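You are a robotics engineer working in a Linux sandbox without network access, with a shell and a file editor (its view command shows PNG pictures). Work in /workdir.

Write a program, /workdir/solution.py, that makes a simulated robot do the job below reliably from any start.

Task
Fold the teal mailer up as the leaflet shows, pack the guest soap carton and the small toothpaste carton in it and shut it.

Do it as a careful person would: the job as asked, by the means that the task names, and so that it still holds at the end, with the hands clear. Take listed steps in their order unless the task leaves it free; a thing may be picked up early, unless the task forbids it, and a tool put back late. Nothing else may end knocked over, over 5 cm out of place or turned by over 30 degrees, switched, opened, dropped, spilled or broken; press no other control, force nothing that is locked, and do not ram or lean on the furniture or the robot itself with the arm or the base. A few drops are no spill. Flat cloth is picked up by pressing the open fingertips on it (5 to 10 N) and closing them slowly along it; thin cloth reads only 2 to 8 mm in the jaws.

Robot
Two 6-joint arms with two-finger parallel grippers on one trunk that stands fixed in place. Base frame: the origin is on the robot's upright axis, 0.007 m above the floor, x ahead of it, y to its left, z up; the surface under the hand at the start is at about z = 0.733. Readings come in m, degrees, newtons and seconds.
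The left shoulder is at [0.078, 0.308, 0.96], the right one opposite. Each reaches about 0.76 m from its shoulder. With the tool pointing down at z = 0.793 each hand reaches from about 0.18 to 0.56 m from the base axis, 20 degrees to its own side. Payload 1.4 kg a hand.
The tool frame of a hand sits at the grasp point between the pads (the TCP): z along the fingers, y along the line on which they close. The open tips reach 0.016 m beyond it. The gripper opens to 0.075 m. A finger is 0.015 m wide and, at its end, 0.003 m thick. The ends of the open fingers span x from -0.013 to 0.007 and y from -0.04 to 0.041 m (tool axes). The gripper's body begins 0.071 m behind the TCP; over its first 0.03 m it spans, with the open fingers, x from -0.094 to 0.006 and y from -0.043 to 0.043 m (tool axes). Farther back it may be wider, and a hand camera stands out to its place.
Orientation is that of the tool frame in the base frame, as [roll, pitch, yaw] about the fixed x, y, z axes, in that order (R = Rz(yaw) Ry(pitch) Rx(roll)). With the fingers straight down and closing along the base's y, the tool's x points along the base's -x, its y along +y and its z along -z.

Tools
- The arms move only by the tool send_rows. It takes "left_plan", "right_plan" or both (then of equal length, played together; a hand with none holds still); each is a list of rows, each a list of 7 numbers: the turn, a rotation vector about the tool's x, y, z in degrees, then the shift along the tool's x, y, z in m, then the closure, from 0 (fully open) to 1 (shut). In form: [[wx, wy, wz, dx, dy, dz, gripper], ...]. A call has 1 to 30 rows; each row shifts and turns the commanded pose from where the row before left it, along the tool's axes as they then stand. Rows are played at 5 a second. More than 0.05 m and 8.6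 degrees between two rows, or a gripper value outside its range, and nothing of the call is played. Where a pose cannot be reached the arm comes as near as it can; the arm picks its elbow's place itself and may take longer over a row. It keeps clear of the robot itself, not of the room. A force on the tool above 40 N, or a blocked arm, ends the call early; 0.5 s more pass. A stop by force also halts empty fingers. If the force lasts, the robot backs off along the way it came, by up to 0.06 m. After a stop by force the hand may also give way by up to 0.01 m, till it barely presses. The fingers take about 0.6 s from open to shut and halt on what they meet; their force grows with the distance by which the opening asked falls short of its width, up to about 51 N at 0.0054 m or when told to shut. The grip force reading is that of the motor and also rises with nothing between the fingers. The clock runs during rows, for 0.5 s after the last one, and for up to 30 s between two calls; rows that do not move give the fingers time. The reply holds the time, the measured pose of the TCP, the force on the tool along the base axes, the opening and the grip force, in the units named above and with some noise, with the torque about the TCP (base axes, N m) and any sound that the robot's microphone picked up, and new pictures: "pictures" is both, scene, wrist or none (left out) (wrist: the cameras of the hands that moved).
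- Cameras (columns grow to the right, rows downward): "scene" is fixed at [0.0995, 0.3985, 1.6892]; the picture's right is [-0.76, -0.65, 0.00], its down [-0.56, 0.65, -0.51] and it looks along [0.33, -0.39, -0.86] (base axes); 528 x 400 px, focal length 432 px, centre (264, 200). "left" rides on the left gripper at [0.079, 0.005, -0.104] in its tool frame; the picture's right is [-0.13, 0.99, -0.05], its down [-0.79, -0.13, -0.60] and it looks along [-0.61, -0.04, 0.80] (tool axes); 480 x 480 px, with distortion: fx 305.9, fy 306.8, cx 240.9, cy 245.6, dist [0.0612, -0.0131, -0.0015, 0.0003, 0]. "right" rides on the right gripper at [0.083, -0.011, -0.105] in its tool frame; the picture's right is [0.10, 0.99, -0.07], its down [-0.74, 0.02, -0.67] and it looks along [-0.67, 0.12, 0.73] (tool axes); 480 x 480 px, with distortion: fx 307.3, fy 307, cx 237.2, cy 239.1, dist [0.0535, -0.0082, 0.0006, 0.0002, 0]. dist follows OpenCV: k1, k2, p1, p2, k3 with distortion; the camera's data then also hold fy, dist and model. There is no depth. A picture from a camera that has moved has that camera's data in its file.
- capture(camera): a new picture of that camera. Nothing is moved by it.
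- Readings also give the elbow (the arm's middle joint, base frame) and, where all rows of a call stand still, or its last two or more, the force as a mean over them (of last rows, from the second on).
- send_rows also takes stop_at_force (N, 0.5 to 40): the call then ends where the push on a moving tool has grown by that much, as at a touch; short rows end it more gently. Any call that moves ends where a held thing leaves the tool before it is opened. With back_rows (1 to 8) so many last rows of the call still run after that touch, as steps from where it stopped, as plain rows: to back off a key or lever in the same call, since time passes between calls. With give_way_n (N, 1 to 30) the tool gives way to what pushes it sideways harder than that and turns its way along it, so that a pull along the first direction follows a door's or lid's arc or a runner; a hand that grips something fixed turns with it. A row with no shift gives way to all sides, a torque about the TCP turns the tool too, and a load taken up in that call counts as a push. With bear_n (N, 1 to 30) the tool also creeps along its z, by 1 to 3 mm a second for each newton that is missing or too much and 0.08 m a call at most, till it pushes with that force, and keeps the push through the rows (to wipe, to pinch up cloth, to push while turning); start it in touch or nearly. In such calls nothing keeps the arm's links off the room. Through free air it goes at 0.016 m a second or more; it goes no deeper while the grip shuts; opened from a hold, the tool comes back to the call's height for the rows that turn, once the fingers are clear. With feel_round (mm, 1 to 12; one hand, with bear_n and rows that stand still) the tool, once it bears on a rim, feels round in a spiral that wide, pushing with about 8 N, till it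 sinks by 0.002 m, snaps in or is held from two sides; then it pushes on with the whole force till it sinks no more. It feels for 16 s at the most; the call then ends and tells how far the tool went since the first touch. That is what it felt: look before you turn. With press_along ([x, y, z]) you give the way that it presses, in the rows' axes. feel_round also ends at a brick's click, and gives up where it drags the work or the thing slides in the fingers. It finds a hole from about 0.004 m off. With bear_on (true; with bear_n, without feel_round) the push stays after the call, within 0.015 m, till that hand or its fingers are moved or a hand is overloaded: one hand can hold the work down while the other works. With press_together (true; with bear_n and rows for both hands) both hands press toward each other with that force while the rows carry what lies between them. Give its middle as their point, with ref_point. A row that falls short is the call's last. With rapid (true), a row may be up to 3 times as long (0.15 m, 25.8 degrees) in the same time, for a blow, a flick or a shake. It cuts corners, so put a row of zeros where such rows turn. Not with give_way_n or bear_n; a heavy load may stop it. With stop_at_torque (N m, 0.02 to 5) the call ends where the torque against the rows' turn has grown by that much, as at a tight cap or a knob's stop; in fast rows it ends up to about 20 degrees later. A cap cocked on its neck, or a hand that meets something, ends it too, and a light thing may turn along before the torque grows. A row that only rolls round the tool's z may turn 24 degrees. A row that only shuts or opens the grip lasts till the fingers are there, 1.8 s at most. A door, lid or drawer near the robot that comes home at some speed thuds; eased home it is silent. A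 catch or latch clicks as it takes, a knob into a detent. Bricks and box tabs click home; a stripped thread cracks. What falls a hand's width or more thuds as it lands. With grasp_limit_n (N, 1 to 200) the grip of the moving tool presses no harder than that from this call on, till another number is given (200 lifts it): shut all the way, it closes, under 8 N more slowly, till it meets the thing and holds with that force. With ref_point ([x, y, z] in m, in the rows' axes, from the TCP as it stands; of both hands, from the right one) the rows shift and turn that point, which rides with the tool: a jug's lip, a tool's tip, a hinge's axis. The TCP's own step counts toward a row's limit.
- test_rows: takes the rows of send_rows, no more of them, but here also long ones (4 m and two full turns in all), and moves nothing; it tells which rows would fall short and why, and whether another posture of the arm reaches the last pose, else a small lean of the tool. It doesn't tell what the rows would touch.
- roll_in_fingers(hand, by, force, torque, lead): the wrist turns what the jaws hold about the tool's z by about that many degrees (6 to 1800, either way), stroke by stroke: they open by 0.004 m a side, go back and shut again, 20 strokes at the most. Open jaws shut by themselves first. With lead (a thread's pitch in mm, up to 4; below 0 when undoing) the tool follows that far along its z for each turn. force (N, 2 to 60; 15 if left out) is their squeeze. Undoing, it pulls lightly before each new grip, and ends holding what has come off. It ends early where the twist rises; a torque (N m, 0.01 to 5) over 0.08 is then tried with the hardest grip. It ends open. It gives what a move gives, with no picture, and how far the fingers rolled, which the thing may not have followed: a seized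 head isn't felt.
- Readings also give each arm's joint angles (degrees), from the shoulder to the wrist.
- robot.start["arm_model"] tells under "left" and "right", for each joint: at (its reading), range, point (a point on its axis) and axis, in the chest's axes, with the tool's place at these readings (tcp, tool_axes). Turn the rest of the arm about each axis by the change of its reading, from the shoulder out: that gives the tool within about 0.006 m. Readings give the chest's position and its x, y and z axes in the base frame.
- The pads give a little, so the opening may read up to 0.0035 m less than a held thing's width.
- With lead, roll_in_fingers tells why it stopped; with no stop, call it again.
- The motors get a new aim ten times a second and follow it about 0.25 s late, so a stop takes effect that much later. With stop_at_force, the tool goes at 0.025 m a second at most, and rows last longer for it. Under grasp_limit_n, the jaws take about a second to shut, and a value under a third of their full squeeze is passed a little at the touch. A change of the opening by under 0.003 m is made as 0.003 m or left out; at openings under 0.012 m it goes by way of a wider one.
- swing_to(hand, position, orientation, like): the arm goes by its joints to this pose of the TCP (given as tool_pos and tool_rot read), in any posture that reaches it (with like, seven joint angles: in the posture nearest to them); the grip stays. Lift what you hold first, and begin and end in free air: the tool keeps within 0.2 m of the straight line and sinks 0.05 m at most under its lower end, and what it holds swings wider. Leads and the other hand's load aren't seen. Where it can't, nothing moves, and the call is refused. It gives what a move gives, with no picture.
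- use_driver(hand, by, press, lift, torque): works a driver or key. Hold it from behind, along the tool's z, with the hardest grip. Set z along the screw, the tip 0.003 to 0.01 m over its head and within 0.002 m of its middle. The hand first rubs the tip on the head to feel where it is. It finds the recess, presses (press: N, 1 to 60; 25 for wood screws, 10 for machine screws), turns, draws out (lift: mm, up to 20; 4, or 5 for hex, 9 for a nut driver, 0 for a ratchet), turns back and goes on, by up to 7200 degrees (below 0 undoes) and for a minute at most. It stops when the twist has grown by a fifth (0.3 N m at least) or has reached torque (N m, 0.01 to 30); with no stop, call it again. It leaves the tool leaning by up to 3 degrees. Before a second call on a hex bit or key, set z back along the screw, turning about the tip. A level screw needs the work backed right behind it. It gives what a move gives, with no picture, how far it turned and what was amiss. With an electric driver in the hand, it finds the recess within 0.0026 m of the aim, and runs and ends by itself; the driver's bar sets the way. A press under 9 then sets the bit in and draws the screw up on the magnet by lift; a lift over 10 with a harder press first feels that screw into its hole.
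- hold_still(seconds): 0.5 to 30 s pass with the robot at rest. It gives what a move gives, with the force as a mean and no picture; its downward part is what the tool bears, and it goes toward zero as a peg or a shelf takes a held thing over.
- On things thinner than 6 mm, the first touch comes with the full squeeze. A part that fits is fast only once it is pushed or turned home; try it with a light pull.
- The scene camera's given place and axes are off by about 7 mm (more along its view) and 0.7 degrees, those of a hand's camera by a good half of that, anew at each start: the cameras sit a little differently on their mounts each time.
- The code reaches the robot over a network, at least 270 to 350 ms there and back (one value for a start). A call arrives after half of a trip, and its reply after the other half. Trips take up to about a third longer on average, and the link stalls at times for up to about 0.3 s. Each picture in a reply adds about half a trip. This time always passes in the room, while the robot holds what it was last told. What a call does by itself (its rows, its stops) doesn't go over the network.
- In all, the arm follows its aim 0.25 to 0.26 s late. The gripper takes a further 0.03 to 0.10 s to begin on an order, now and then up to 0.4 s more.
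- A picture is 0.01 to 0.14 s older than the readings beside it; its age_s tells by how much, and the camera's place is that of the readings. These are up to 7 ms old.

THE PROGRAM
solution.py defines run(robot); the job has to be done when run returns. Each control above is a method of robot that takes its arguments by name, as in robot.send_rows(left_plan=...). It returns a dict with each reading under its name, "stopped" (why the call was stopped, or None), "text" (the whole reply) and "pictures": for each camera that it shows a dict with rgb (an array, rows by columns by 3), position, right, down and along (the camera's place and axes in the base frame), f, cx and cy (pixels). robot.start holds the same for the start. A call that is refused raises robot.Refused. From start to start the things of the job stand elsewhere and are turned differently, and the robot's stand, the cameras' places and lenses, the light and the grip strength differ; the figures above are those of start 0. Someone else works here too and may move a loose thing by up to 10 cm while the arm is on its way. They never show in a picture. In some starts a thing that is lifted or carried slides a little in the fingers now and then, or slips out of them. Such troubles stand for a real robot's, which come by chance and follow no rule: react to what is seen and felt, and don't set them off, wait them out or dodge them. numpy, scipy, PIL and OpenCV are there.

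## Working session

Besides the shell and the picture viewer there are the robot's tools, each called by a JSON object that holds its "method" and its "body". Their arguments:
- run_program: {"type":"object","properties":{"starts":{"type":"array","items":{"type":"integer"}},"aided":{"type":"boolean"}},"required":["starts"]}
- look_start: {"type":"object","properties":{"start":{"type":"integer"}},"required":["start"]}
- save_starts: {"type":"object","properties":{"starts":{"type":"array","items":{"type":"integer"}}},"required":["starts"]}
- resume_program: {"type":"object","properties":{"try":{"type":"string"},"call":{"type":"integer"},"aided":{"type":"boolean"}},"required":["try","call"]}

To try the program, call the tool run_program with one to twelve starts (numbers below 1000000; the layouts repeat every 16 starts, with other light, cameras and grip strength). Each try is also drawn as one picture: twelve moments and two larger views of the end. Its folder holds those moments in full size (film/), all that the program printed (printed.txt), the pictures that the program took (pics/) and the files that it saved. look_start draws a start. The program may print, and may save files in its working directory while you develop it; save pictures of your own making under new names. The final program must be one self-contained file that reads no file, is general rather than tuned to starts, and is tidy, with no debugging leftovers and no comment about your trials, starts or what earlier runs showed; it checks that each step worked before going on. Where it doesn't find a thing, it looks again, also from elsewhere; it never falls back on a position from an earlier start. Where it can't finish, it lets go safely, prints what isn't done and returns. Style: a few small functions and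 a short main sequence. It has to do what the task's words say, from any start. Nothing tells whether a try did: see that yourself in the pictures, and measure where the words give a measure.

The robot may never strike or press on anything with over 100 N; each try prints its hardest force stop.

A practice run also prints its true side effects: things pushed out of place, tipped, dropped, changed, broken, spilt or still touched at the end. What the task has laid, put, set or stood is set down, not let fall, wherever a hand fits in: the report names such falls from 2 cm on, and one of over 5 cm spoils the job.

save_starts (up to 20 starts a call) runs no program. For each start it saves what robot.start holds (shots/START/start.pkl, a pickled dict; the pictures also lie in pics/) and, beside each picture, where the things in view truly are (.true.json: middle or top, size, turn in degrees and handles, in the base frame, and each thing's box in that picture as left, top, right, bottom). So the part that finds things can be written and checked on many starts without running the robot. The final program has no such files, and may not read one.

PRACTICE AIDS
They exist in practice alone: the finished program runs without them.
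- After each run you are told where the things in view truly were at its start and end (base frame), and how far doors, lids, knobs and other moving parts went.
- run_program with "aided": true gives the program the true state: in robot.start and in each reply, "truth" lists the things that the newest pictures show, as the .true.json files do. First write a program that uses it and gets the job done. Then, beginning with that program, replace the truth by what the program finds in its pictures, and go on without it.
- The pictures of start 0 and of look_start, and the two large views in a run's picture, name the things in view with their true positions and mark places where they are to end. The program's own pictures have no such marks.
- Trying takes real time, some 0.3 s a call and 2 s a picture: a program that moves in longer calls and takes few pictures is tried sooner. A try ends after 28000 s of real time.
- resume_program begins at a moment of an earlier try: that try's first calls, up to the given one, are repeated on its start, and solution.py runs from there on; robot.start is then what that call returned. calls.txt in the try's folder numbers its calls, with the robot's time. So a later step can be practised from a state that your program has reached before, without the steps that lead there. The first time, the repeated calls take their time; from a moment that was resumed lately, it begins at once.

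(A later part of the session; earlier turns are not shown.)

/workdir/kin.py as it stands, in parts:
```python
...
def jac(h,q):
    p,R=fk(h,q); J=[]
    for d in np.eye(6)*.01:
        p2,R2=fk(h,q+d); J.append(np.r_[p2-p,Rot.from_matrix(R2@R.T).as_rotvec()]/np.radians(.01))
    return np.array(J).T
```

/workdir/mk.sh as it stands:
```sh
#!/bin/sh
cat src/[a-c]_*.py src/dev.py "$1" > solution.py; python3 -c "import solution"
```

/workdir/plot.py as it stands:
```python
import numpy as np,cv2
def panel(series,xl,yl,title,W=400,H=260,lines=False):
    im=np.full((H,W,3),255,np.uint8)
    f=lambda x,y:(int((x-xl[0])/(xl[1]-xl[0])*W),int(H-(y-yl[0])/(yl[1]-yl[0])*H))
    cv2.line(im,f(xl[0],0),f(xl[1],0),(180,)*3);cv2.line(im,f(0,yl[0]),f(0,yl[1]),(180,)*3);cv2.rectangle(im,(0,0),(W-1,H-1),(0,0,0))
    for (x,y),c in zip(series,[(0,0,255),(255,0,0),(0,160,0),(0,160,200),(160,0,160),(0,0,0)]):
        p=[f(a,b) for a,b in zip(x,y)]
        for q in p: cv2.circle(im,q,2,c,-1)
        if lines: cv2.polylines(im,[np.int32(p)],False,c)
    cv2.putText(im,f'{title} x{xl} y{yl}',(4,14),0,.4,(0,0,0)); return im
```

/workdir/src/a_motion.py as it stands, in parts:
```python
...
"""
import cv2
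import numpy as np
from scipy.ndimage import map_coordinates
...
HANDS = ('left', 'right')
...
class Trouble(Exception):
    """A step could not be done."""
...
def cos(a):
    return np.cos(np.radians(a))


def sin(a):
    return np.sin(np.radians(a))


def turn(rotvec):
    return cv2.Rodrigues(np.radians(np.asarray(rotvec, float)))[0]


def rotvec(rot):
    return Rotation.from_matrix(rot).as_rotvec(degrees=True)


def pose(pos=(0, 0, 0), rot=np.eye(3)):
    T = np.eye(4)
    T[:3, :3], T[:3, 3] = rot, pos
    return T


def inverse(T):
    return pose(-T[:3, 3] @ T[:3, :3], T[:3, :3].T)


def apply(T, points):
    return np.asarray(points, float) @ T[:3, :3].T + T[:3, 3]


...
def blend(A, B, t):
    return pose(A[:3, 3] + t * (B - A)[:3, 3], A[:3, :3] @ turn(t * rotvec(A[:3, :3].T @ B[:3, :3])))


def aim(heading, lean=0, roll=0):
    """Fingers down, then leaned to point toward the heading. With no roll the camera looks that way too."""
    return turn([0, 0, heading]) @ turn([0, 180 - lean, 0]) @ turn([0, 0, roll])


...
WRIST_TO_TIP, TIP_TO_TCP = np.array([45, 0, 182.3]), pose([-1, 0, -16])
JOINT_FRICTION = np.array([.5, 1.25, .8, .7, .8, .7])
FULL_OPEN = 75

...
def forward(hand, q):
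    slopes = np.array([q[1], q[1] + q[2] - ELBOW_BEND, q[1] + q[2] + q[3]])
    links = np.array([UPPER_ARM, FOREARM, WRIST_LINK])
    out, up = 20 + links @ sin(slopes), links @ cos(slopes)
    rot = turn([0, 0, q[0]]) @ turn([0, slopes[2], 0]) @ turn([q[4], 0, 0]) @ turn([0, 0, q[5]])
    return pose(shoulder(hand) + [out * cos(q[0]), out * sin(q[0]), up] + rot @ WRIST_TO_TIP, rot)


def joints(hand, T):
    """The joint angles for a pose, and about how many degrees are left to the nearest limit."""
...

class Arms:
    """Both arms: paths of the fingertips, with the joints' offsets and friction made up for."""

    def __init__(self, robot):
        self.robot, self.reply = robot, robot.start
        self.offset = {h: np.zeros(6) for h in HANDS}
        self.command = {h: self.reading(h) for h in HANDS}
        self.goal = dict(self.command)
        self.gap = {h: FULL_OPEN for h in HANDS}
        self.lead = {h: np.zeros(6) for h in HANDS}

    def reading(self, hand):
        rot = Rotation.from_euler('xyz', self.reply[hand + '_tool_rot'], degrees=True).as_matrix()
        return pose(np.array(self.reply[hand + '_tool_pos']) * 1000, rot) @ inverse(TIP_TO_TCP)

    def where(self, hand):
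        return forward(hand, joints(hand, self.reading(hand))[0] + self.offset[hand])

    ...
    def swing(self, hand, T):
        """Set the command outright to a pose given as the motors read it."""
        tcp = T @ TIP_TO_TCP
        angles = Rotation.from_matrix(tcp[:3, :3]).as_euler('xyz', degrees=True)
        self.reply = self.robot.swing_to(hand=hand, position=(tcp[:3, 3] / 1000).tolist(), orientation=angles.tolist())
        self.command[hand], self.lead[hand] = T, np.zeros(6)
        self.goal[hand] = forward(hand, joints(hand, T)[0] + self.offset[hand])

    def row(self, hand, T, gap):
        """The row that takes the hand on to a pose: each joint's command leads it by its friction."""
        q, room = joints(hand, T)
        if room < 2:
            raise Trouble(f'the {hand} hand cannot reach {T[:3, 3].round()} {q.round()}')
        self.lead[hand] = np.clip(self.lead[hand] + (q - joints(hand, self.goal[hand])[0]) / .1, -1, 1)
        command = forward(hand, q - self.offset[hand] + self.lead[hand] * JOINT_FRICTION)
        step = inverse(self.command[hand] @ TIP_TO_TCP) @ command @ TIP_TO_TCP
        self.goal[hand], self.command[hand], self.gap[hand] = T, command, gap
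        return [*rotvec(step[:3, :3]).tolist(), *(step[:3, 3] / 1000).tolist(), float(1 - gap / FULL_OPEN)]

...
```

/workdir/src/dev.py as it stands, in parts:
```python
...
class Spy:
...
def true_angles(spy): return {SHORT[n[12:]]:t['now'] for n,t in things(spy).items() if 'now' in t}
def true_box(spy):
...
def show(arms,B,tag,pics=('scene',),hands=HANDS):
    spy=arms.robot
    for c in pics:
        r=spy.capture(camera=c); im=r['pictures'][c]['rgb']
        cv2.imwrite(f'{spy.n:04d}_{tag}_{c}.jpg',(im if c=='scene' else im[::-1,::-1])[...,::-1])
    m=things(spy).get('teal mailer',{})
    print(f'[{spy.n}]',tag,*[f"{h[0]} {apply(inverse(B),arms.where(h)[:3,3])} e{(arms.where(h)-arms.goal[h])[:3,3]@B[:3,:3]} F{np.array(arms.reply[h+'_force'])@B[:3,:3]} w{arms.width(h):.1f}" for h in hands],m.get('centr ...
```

```bash
cd /workdir; python3 -c "
from kin import *
from plot import *
P=[]
for i,h in enumerate(('left','right')):
    d=np.load(f'runs/011_start13/d.npy')[:,i]
    tau=np.array([jac(h,r[1]).T@r[2] for r in d]); e=d[:,0]-d[:,1]
    o=[np.polyfit(e[:,j],tau[:,j],1) for j in range(6)]
    print(h,len(d),'kp',np.round([-np.degrees(a[0]) for a in o],1),'off',np.round([-a[1]/a[0] for a in o],2),'res',np.round([np.std(tau[:,j]-np.polyval(o[j],e[:,j]))/abs(o[j][0]) for j in range(6)],2),e.std(0))
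    P+=[panel([(d[:,2,j],d[:,3,j]-d[:,3,j].mean())],(-12,12) if j<2 else (0,30),(-8,8),h+'xyz'[j]) for j in range(3)]
cv2.imwrite('v/a.png',np.vstack([np.hstack(P[:3]),np.hstack(P[3:])]))
"
```

```text
left 60 kp [85.7 69.7 74.5 11.5  9.5 10.3] off [-0.03 -0.55 -0.16  0.84  0.17  0.1 ] res [0.14 0.37 0.29 0.84 0.56 0.23] [0.6604 1.087  1.0611 3.2214 3.2246 0.8266]
right 60 kp [89.8 71.6 79.9 11.9  9.7 10.5] off [ 0.06 -0.61  0.18 -0.08  0.29  0.08] res [0.17 0.49 0.38 1.57 0.51 0.19] [0.9704 1.2706 0.9163 3.2501 3.7517 0.9465]
```

View /workdir/v/a.png

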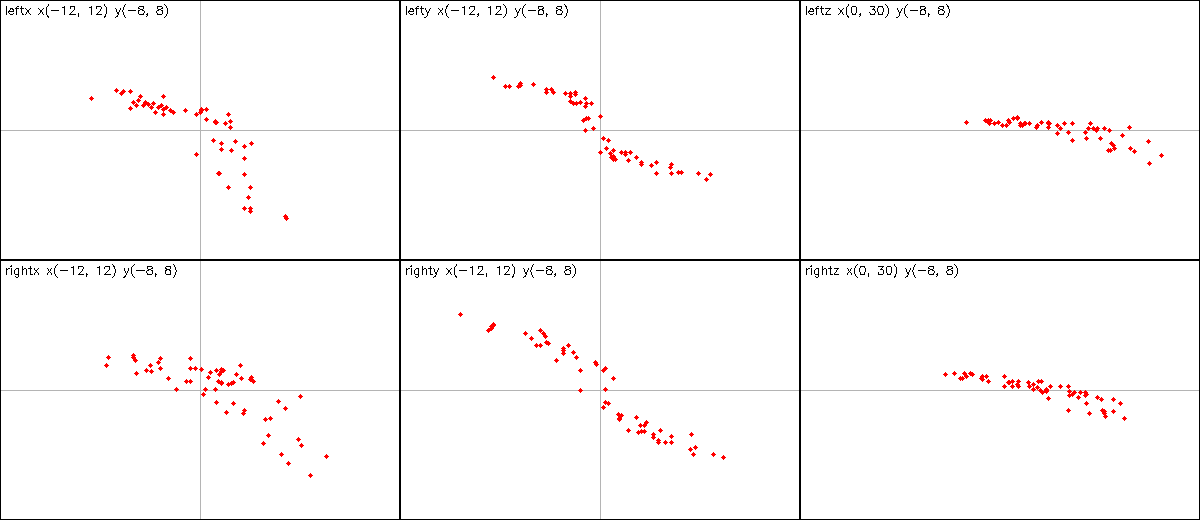

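```bash
cd /workdir; python3 - <<'E'
s=open('src/a_motion.py').read()
a=s.index('    def row(self'); 
s=s[:a]+'''    def row(self, hand, T, force, gap):
        """The row that takes the hand on to a pose: each joint's command leads by its friction and its load."""
        q, room = joints(hand, T)
        if room < 2:
            raise Trouble(f'the {hand} hand cannot reach {T[:3, 3].round()} {q.round()}')
        self.lead[hand] = np.clip(self.lead[hand] + (q - joints(hand, self.goal[hand])[0]) / .1, -1, 1)
        load = np.degrees(levers(hand, q) @ force / JOINT_STIFFNESS) if force.any() else 0
        command = forward(hand, q - self.offset[hand] + self.lead[hand] * JOINT_FRICTION + load)
        step = inverse(self.command[hand] @ TIP_TO_TCP) @ command @ TIP_TO_TCP
        self.goal[hand], self.command[hand], self.force[hand], self.gap[hand] = T, command, force, gap
        return [*rotvec(step[:3, :3]).tolist(), *(step[:3, 3] / 1000).tolist(), float(1 - gap / FULL_OPEN)]

    def play(self, rows, **options):
        for i in range(0, len(next(iter(rows.values()))), 30):
            plans = {h + '_plan': r[i:i + 30] for h, r in rows.items()}
            self.reply = self.robot.send_rows(pictures='none', **plans, **options)
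            if self.reply['stopped'] or 'short' in self.reply['text']:
                raise Trouble(f"a move ended early: {self.reply['stopped']}")

    def move(self, paths, speed=100, rest=1, **options):
        """Lead the hands through their lists of stops together, at so many mm a second."""
        rows = {h: [] for h in paths}
        for i in range(max(map(len, paths.values()))):
            legs = {h: (Stop(self.goal[h], self.force[h], self.gap[h]), p[min(i, len(p) - 1)]) for h, p in paths.items()}
            n = max(max(np.linalg.norm((b.pose - a.pose)[:3, 3]) * 5 / (b.speed or speed),
                        np.linalg.norm(rotvec(a.pose[:3, :3].T @ b.pose[:3, :3])) / 4 + np.linalg.norm(b.force - a.force) / 3, 1)
                    for a, b in legs.values())
            for t in np.linspace(0, 1, int(np.ceil(n)) + 1)[1:]:
                for h, (a, b) in legs.items():
                    gap = a.gap if b.gap is None else a.gap + t * (b.gap - a.gap)
                    rows[h].append(self.row(h, blend(a.pose, b.pose, t), a.force + t * (b.force - a.force), gap))
        self.play({h: r + [[0.] * 6 + r[-1][6:]] * rest for h, r in rows.items()}, **options)

'''
s=s.replace('''class Arms:''','''def levers(hand, q):
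    """How far the tips go for each joint's turn, in m a radian."""
    return np.array([(forward(hand, q + d) - forward(hand, q - d))[:3, 3] for d in np.eye(6)]) / np.radians(2000)


Stop = namedtuple('Stop', 'pose force gap speed', defaults=(np.zeros(3), None, None))


class Arms:''')
s=s.replace("import cv2\n","from collections import namedtuple\n\nimport cv2\n",1)
s=s.replace("FULL_OPEN = 75","JOINT_STIFFNESS = np.array([80, 80, 80, 10, 10, 10])\nFULL_OPEN = 75")
s=s.replace("        self.lead = {h: np.zeros(6) for h in HANDS}\n","        self.lead = {h: np.zeros(6) for h in HANDS}\n        self.force = {h: np.zeros(3) for h in HANDS}\n")
s=s.replace("self.command[hand], self.lead[hand] = T, np.zeros(6)","self.command[hand], self.lead[hand], self.force[hand] = T, np.zeros(6), np.zeros(3)")
open('src/a_motion.py','w').write(s)
E
cat > e4.py <<'E'
def run(robot):
    arms=Arms(Spy(robot)); spy=arms.robot
    arms.offset={'left':np.array([-0.9,-1.2,2.1,-2.5,-2.2,-1.8]),'right':np.array([-0.3,-0.9,1.3,-1.3,-0.2,1.1])}
    B=pose([405,-54.3,738.2],turn([0,0,-95.4]))
    for h in HANDS: arms.swing(h,arms.reading(h))
    P=lambda p,R,f=(0,0,0),gap=None,v=None:Stop(B@pose(p,R),B[:3,:3]@f,gap,v)
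    G=40
    F=lambda p,hd,lean,roll,f=(0,0,0),v=None:Stop(B@pose(p,aim(hd,lean,roll))@pose([0,G/2*np.sign(roll),0]),B[:3,:3]@f,G,v)
    def rep(t,roll):
        print(spy.n,t,apply(inverse(B),(arms.where('right')@pose([0,-G/2*np.sign(roll),0]))[:3,3]),np.array(arms.reply['right_force'])@B[:3,:3],*[f'{k}={v}' for k,v in true_angles(spy).items() if abs(v)>1.5],(inverse(B)@true_box(spy))[:3,3])
    RL=aim(0,40)
    arms.move({'left':[P([-60,15,60],RL,gap=60),P([-60,15,4],RL,v=50),P([-60,15,4],RL,[0,0,-20])],'right':[F([150,-100,80],120,10,0)]}); show(arms,B,'hold',(),['left'])
    X=70
    arms.move({'right':[F([X,-124,60],90,10,-90),F([X,-124,10],90,10,-90)]}); show(arms,B,'f',('scene','right'),[])
    arms.move({'right':[F([X,-123,-5],90,10,-90,v=20),F([X,-119,-5],90,10,-90,[0,6,0]),F([X,-117,3],90,10,-90,[0,6,0],v=3)]}); rep('push',-90)
    for a in(10,20,30,45,60,75,90):
        arms.move({'right':[F([X,-56.6-60*cos(a),60*sin(a)],90,10-a/4,-90,[6*cos(a),0,-6*sin(a)])]},speed=15); rep(a,-90)
    arms.move({'right':[F([X,-60,100],90,0,-90)]},speed=40); show(arms,B,'s',('right',),[]); rep('rel',-90)
    B=true_box(spy)
    arms.move({'right':[F([150,-100,120],120,10,0),F([231,0,100],180,10,90),F([231,0,10],180,10,90)]}); show(arms,B,'s',('scene',),[])
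    arms.move({'right':[F([230,0,-5],180,10,90,v=20),F([226,0,-5],180,10,90,[-5,0,0]),F([224,0,3],180,10,90,[-5,0,0],v=3)]}); rep('push',90)
    for a in(3,8,14,20,27,34,42):
        e=np.array([93+63*cos(a)+6.7*cos(2*a)+62*cos(3*a),0,63*sin(a)+6.7*sin(2*a)+62*sin(3*a)])
        arms.move({'right':[F(e,180,10-a/2,90,[-5*cos(2*a),0,-5*sin(2*a)])]},speed=15); rep(a,90)
    arms.move({'right':[F([150,0,160],180,0,90)]},speed=40); rep('rel',90); show(arms,B,'e',('scene',),[])
E
./mk.sh e4.py
```

```text
(no output)
```

{"method": "run_program", "body": {"starts": [13], "aided": true}}

```text
start 13: the program ran to its end; ended at 78 s after 30 calls; force stops 0; side effects: gift box is still touched; picture: runs/012_start13/film.png
truly, at the start (base frame, m): teal mailer middle [0.405, -0.054, 0.738], turned -95.0 degrees; guest soap carton middle [0.573, 0.145, 0.746], turned 154.0 degrees; teal mailer inside top [0.409, -0.055, 0.74], turned -95.0 degrees; small toothpaste carton middle [0.376, -0.484, 0.746], turned -82.0 degrees; teal mailer right inner wall middle [0.387, -0.248, 0.738], turned to 0.0 degrees (shut 90.0, open 0.0); teal mailer right front ear middle [0.308, -0.161, 0.738], turned to -0.0 degrees (shut 90.0, open 0.0); teal mailer right wall top middle [0.39, -0.214, 0.738], turned to 0.0 degrees (shut 90.0, open 0.0); teal mailer right outer wall middle [0.393, -0.179, 0.738], turned to -0.0 degrees (shut 90.0, open 0.0); teal mailer right back ear middle [0.48, -0.177, 0.738], turned to 0.0 degrees (shut 90.0, open 0.0); teal mailer front wall middle [0.317, -0.046, 0.738], turned to 0.0 degrees (shut 90.0, open 0.0); teal mailer back wall middle [0.493, -0.063, 0.738], turned to -0.0 degrees (shut 90.0, open 0.0); teal mailer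 right lid wing middle [0.569, -0.175, 0.738], turned to 0.0 degrees (shut 90.0, open 0.0); teal mailer left front ear middle [0.329, 0.068, 0.738], turned to -0.0 degrees (shut 90.0, open 0.0); teal mailer lid middle [0.579, -0.071, 0.738], turned to -0.0 degrees (shut 90.0, open 0.0); teal mailer left inner wall middle [0.423, 0.139, 0.738], turned to 0.0 degrees (shut 90.0, open 0.0); teal mailer left outer wall middle [0.416, 0.07, 0.738], turned to -0.0 degrees (shut 90.0, open 0.0)
truly, at the end (base frame, m): teal mailer middle [0.406, -0.055, 0.738], turned -95.0 degrees; guest soap carton middle [0.573, 0.145, 0.746], turned 154.0 degrees; teal mailer inside top [0.41, -0.055, 0.74], turned -95.0 degrees; small toothpaste carton middle [0.376, -0.484, 0.746], turned -82.0 degrees; teal mailer left outer wall middle [0.417, 0.07, 0.739], turned to 0.0 degrees (shut 90.0, open 0.0); teal mailer left back ear middle [0.502, 0.052, 0.739], turned to 0.0 degrees (shut 90.0, open 0.0); teal mailer left wall top middle [0.42, 0.104, 0.739], turned to -0.0 degrees (shut 90.0, open 0.0); teal mailer back wall middle [0.494, -0.062, 0.738], turned to 0.0 degrees (shut 90.0, open 0.0); teal mailer left front ear middle [0.329, 0.067, 0.739], turned to 0.0 degrees (shut 90.0, open 0.0); teal mailer front wall middle [0.319, -0.048, 0.739], turned to 1.1 degrees (shut 90.0, open 0.0); teal mailer left inner wall middle [0.422, 0.138, 0.739], turned to -0.0 degrees (shut 90.0, open 0.0); teal mailer left lid wing middle [0.589, 0.035, 0.739], turned to 0.0 degrees (shut 90.0, open 0.0); teal mailer right outer wall middle [0.396, -0.18, 0.738], turned to -0.0 degrees (shut 90.0, open 0.0); teal mailer right wall top middle [0.393, -0.214, 0.739], turned to 13.5 degrees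 (shut 90.0, open 0.0); teal mailer lid middle [0.58, -0.07, 0.738], turned to -0.0 degrees (shut 90.0, open 0.0); teal mailer right inner wall middle [0.39, -0.248, 0.747], turned to -1.5 degrees (shut 90.0, open 0.0)
truly, parts that move: teal mailer right inner wall turns from 90 (shut) to 0 (open) degrees: 0 at the start, -1.5 to 14.5 on the way, -1.5 at the end; teal mailer right front ear turns from 90 (shut) to 0 (open) degrees: -0 at the start, -0 to -0 on the way, 0 at the end; teal mailer right wall top turns from 90 (shut) to 0 (open) degrees: 0 at the start, 0 to 21.9 on the way, 13.5 at the end; teal mailer right outer wall turns from 90 (shut) to 0 (open) degrees: -0 at the start, -0 to 9.1 on the way, -0 at the end; teal mailer right back ear turns from 90 (shut) to 0 (open) degrees: 0 at the start, 0 to 0 on the way, 0 at the end; teal mailer front wall turns from 90 (shut) to 0 (open) degrees: 0 at the start, 0 to 1.2 on the way, 1.1 at the end; teal mailer back wall turns from 90 (shut) to 0 (open) degrees: -0 at the start, -0 to -0 on the way, 0 at the end; teal mailer right lid wing turns from 90 (shut) to 0 (open) degrees: 0 at the start, 0 to 0 on the way, 0 at the end
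[4] hold l [-63.4   6.4  -0.1] e[-3.4 -8.6 -4.1] F[-1.7 -0.5 23.3] w60.0 [0.405, -0.054, 0.738] -95.0 0 
[7] f [0.405, -0.054, 0.738] -95.0 0 
8 push [  72.6 -113.3    2. ] [ 0.8 -5.5 -1.6] [0.6 1.1 0.2]
9 10 [ 111.8 -131.9   14.1] [ 0.5 -0.8 -1.6] [ 0.6  1.1 -0. ]
10 20 [ 111.4 -129.3   21.1] [ 0.3 -1.1 -1.1] [ 0.6  1.1 -0. ]
11 30 [ 108.7 -126.3   26.7] [ 1.4 -2.6  1. ] [ 0.6  1.1 -0. ]
12 45 [ 100.2 -113.6   36.8] [ 2.5 -3.1  1.8] [ 0.6  1.1 -0. ]
13 60 [ 90.1 -97.3  43.5] [ 2.3 -1.8  1. ] [ 0.6  1.1 -0. ]
14 75 [ 78.7 -77.1  46.1] [ 2.2 -3.   0.1] [ 0.6  1.1 -0. ]
15 90 [ 68.7 -57.2  46.1] [ 2.7 -3.9  0.4] [ 0.6  1.1 -0. ]
[17] s [0.406, -0.055, 0.738] -95.0 0 front=1
17 rel [ 68.7 -60.7  98.9] [-2.7  3.5 -0.6] [ 0.6  1.1 -0. ]
[20] s [0.406, -0.055, 0.738] -95.0 0 front=1
21 push [220.2  -3.5   1.5] [ 5.7  0.1 -2.6] [0. 0. 0.]
22 3 [220.   -3.4  12.1] [ 4.9  0.3 -1.6] innerR=2.5 topR=2.7 outerR=2.9 [ 0.   0.  -0.2]
23 8 [214.5  -2.9  34.5] [ 4.3  0.5 -0.2] innerR=9.3 topR=9.8 outerR=6.3 [ 0.   0.  -0.2]
24 14 [201.4  -3.1  56.7] [ 4.8 -0.2 -0.3] innerR=14.5 topR=21.9 outerR=9.1 [ 0.   0.  -0.2]
25 20 [170.   -0.5  72.5] [ 0.2  1.  -2.1] topR=13.5 [ 0.   0.  -0.2]
26 27 [146.9  -0.6  85.9] [ 1.6 -3.1 -0.3] topR=13.5 [ 0.   0.  -0.2]
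27 34 [123.   -0.6  89.9] [ 2.1 -2.5  0.2] topR=13.5 [ 0.   0.  -0.2]
28 42 [98.4 -1.8 86. ] [ 2.9 -3.8  0.7] topR=13.5 [ 0.   0.  -0.2]
29 rel [150.7  -4.3 157.5] [-2.3  2.2  0.8] topR=13.5 [ 0.   0.  -0.2]
[30] e [0.406, -0.055, 0.738] -95.0 0 front=1 innerR=-2 topR=14
```

```bash
cd /workdir; python3 - <<'E'
s=open('e4.py').read()
a=s.index("    for a in(10,20,30,45")
s=s[:a]+'''    for a in(10,20,30,45,60):
        arms.move({'right':[F([X,-56.6-60*cos(a),60*sin(a)],90,10-a/4,-90,[0,6*cos(a),-6*sin(a)])]},speed=15); rep(a,-90)
    arms.move({'right':[F([X,-100,80],90,0,-90)]},speed=40); rep('rel',-90)
    for top in(90,110,135):
        arms.move({'right':[F([X,-140,70],90,40,-90),F([X,-130,20],90,50,-90)]+[F([X,-56.6-50*cos(a),50*sin(a)],90,40,-90,v=40) for a in range(40,top+1,5)]}); rep(top,-90)
        arms.move({'right':[F([X,-100,50],90,40,-90)]},speed=40); rep('rel',-90)
    B=true_box(spy)
    arms.move({'right':[F([150,-100,120],120,10,0),F([231,0,100],180,10,90),F([231,0,10],180,10,90)]}); show(arms,B,'s',('scene','right'),[])
    arms.move({'right':[F([230,0,-5],180,10,90,v=20),F([226,0,-5],180,10,90,[-5,0,0]),F([224,0,3],180,10,90,[-5,0,0],v=3)]})
    for a in(3,8,14):
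        e=np.array([93+63*cos(a)+6.7*cos(2*a)+62*cos(3*a),0,63*sin(a)+6.7*sin(2*a)+62*sin(3*a)])
        arms.move({'right':[F(e,180,10-a/2,90,[-5*cos(2*a),0,-5*sin(2*a)])]},speed=15)
    arms.move({'right':[F([240,0,70],180,10,90),F([245,0,30],180,55,90),F([240,0,4],180,55,90)]},speed=40); show(arms,B,'s',('scene',),[]); rep('rel',90)
    for x,z in((212,4),(205,30),(185,55),(160,65),(130,70),(100,75)):
        arms.move({'right':[F([x,0,z],180,55,90)]},speed=40); rep((x,z),90)
    arms.move({'right':[F([150,0,160],180,30,90)]},speed=40); show(arms,B,'e',('scene',),[]); rep('rel',90)
'''
open('e4.py','w').write(s)
E
./mk.sh e4.py
```

```text
(no output)
```

{"method": "run_program", "body": {"starts": [13], "aided": true}}

```text
start 13: the program crashed; ended at 38 s after 15 calls; force stops 0; side effects: gift box is still touched; picture: runs/013_start13/film.png
truly, at the start (base frame, m): teal mailer middle [0.405, -0.054, 0.738], turned -95.0 degrees; guest soap carton middle [0.573, 0.145, 0.746], turned 154.0 degrees; teal mailer inside top [0.409, -0.055, 0.74], turned -95.0 degrees; small toothpaste carton middle [0.376, -0.484, 0.746], turned -82.0 degrees; teal mailer right inner wall middle [0.387, -0.248, 0.738], turned to 0.0 degrees (shut 90.0, open 0.0); teal mailer right front ear middle [0.308, -0.161, 0.738], turned to -0.0 degrees (shut 90.0, open 0.0); teal mailer right wall top middle [0.39, -0.214, 0.738], turned to 0.0 degrees (shut 90.0, open 0.0); teal mailer right outer wall middle [0.393, -0.179, 0.738], turned to -0.0 degrees (shut 90.0, open 0.0); teal mailer right back ear middle [0.48, -0.177, 0.738], turned to 0.0 degrees (shut 90.0, open 0.0); teal mailer front wall middle [0.317, -0.046, 0.738], turned to 0.0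 degrees (shut 90.0, open 0.0); teal mailer back wall middle [0.493, -0.063, 0.738], turned to -0.0 degrees (shut 90.0, open 0.0); teal mailer right lid wing middle [0.569, -0.175, 0.738], turned to 0.0 degrees (shut 90.0, open 0.0); teal mailer left front ear middle [0.329, 0.068, 0.738], turned to -0.0 degrees (shut 90.0, open 0.0); teal mailer lid middle [0.579, -0.071, 0.738], turned to -0.0 degrees (shut 90.0, open 0.0); teal mailer left inner wall middle [0.423, 0.139, 0.738], turned to 0.0 degrees (shut 90.0, open 0.0); teal mailer left outer wall middle [0.416, 0.07, 0.738], turned to -0.0 degrees (shut 90.0, open 0.0)
truly, at the end (base frame, m): teal mailer middle [0.407, -0.055, 0.738], turned -94.0 degrees; guest soap carton middle [0.573, 0.145, 0.746], turned 154.0 degrees; teal mailer inside top [0.411, -0.056, 0.74], turned -94.0 degrees; small toothpaste carton middle [0.376, -0.484, 0.746], turned -82.0 degrees; teal mailer left outer wall middle [0.416, 0.069, 0.739], turned to 0.0 degrees (shut 90.0, open 0.0); teal mailer left back ear middle [0.502, 0.053, 0.739], turned to 0.0 degrees (shut 90.0, open 0.0); teal mailer right front ear middle [0.311, -0.163, 0.739], turned to 0.0 degrees (shut 90.0, open 0.0); teal mailer left wall top middle [0.419, 0.104, 0.739], turned to -0.0 degrees (shut 90.0, open 0.0); teal mailer back wall middle [0.495, -0.062, 0.738], turned to 0.0 degrees (shut 90.0, open 0.0); teal mailer front wall middle [0.319, -0.048, 0.739], turned to 0.0 degrees (shut 90.0, open 0.0); teal mailer left front ear middle [0.329, 0.066, 0.739], turned to 0.0 degrees (shut 90.0, open 0.0); teal mailer left inner wall middle [0.422, 0.138, 0.739], turned to -0.0 degrees (shut 90.0, open 0.0); teal mailer right outer wall middle [0.397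, -0.18, 0.739], turned to 0.0 degrees (shut 90.0, open 0.0); teal mailer left lid wing middle [0.589, 0.036, 0.739], turned to 0.0 degrees (shut 90.0, open 0.0); teal mailer right wall top middle [0.394, -0.215, 0.739], turned to -0.0 degrees (shut 90.0, open 0.0); teal mailer lid middle [0.581, -0.069, 0.738], turned to -0.0 degrees (shut 90.0, open 0.0)
truly, parts that move: teal mailer right inner wall turns from 90 (shut) to 0 (open) degrees: 0 at the start, 0 to 0 on the way, -0 at the end; teal mailer right front ear turns from 90 (shut) to 0 (open) degrees: -0 at the start, -0 to -0 on the way, 0 at the end; teal mailer right wall top turns from 90 (shut) to 0 (open) degrees: 0 at the start, 0 to 0 on the way, -0 at the end; teal mailer right outer wall turns from 90 (shut) to 0 (open) degrees: -0 at the start, -0 to -0 on the way, 0 at the end; teal mailer right back ear turns from 90 (shut) to 0 (open) degrees: 0 at the start, 0 to 0 on the way, 0 at the end; teal mailer front wall turns from 90 (shut) to 0 (open) degrees: 0 at the start, 0 to 5.2 on the way, 0 at the end; teal mailer back wall turns from 90 (shut) to 0 (open) degrees: -0 at the start, -0 to -0 on the way, 0 at the end; teal mailer right lid wing turns from 90 (shut) to 0 (open) degrees: 0 at the start, 0 to 0 on the way, 0 at the end
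[4] hold l [-63.4   6.4  -0.1] e[-3.4 -8.6 -4.1] F[-1.7 -0.5 23.3] w60.0 [0.405, -0.054, 0.738] -95.0 0 
[7] f [0.405, -0.054, 0.738] -95.0 0 
8 push [  73. -113.    2.] [ 0.8 -5.5 -1.6] [0.4 1.  0.2]
9 10 [  73.3 -112.2    7.3] [ 0.9 -3.6 -3.3] front=5.2 [0.6 1.5 0.2]
10 20 [ 56.9 -82.9  25.3] [ 0.3  0.3 -1.1] [0.5 1.9 0.2]
11 30 [ 60.4 -77.6  28.4] [ 1.8 -2.3  0. ] [0.7 1.9 0.2]
12 45 [ 62.6 -74.2  36.5] [ 2.6 -2.8  1.3] [0.7 1.9 0.2]
13 60 [ 64.8 -69.2  41.8] [ 2.5 -2.3  0.7] [ 0.7  1.7 -0. ]
14 rel [ 67.2 -98.5  79.2] [-1.8  1.9 -0.5] [ 0.7  1.7 -0. ]
   [15] TEXT ["right hand out of reach, approached as far as the arm can: row 13 (row 13: the arm would meet the robot's body; short by 0.004 m and 1.0 degrees)"] None
Traceback (most recent call last):
  File "solution.py", line 240, in run
    arms.move({'right':[F([X,-140,70],90,40,-90),F([X,-130,20],90,50,-90)]+[F([X,-56.6-50*cos(a),50*sin(a)],90,40,-90,v=40) for a in range(40,top+1,5)]}); rep(top,-90)
    ~~~~~~~~~^^^^^^^^^^^^^^^^^^^^^^^^^^^^^^^^^^^^^^^^^^^^^^^^^^^^^^^^^^^^^^^^^^^^^^^^^^^^^^^^^^^^^^^^^^^^^^^^^^^^^^^^^^^^^^^^^^^^^^^^^^^^^^^^^^^^^^^^^^^^
  File "solution.py", line 177, in move
    self.play({h: r + [[0.] * 6 + r[-1][6:]] * rest for h, r in rows.items()}, **options)
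    ~~~~~~~~~^^^^^^^^^^^^^^^^^^^^^^^^^^^^^^^^^^^^^^^^^^^^^^^^^^^^^^^^^^^^^^^^^^^^^^^^^^^^
  File "solution.py", line 163, in play
    raise Trouble(f"a move ended early: {self.reply['stopped']}")
<run_path>.Trouble: a move ended early: None
```

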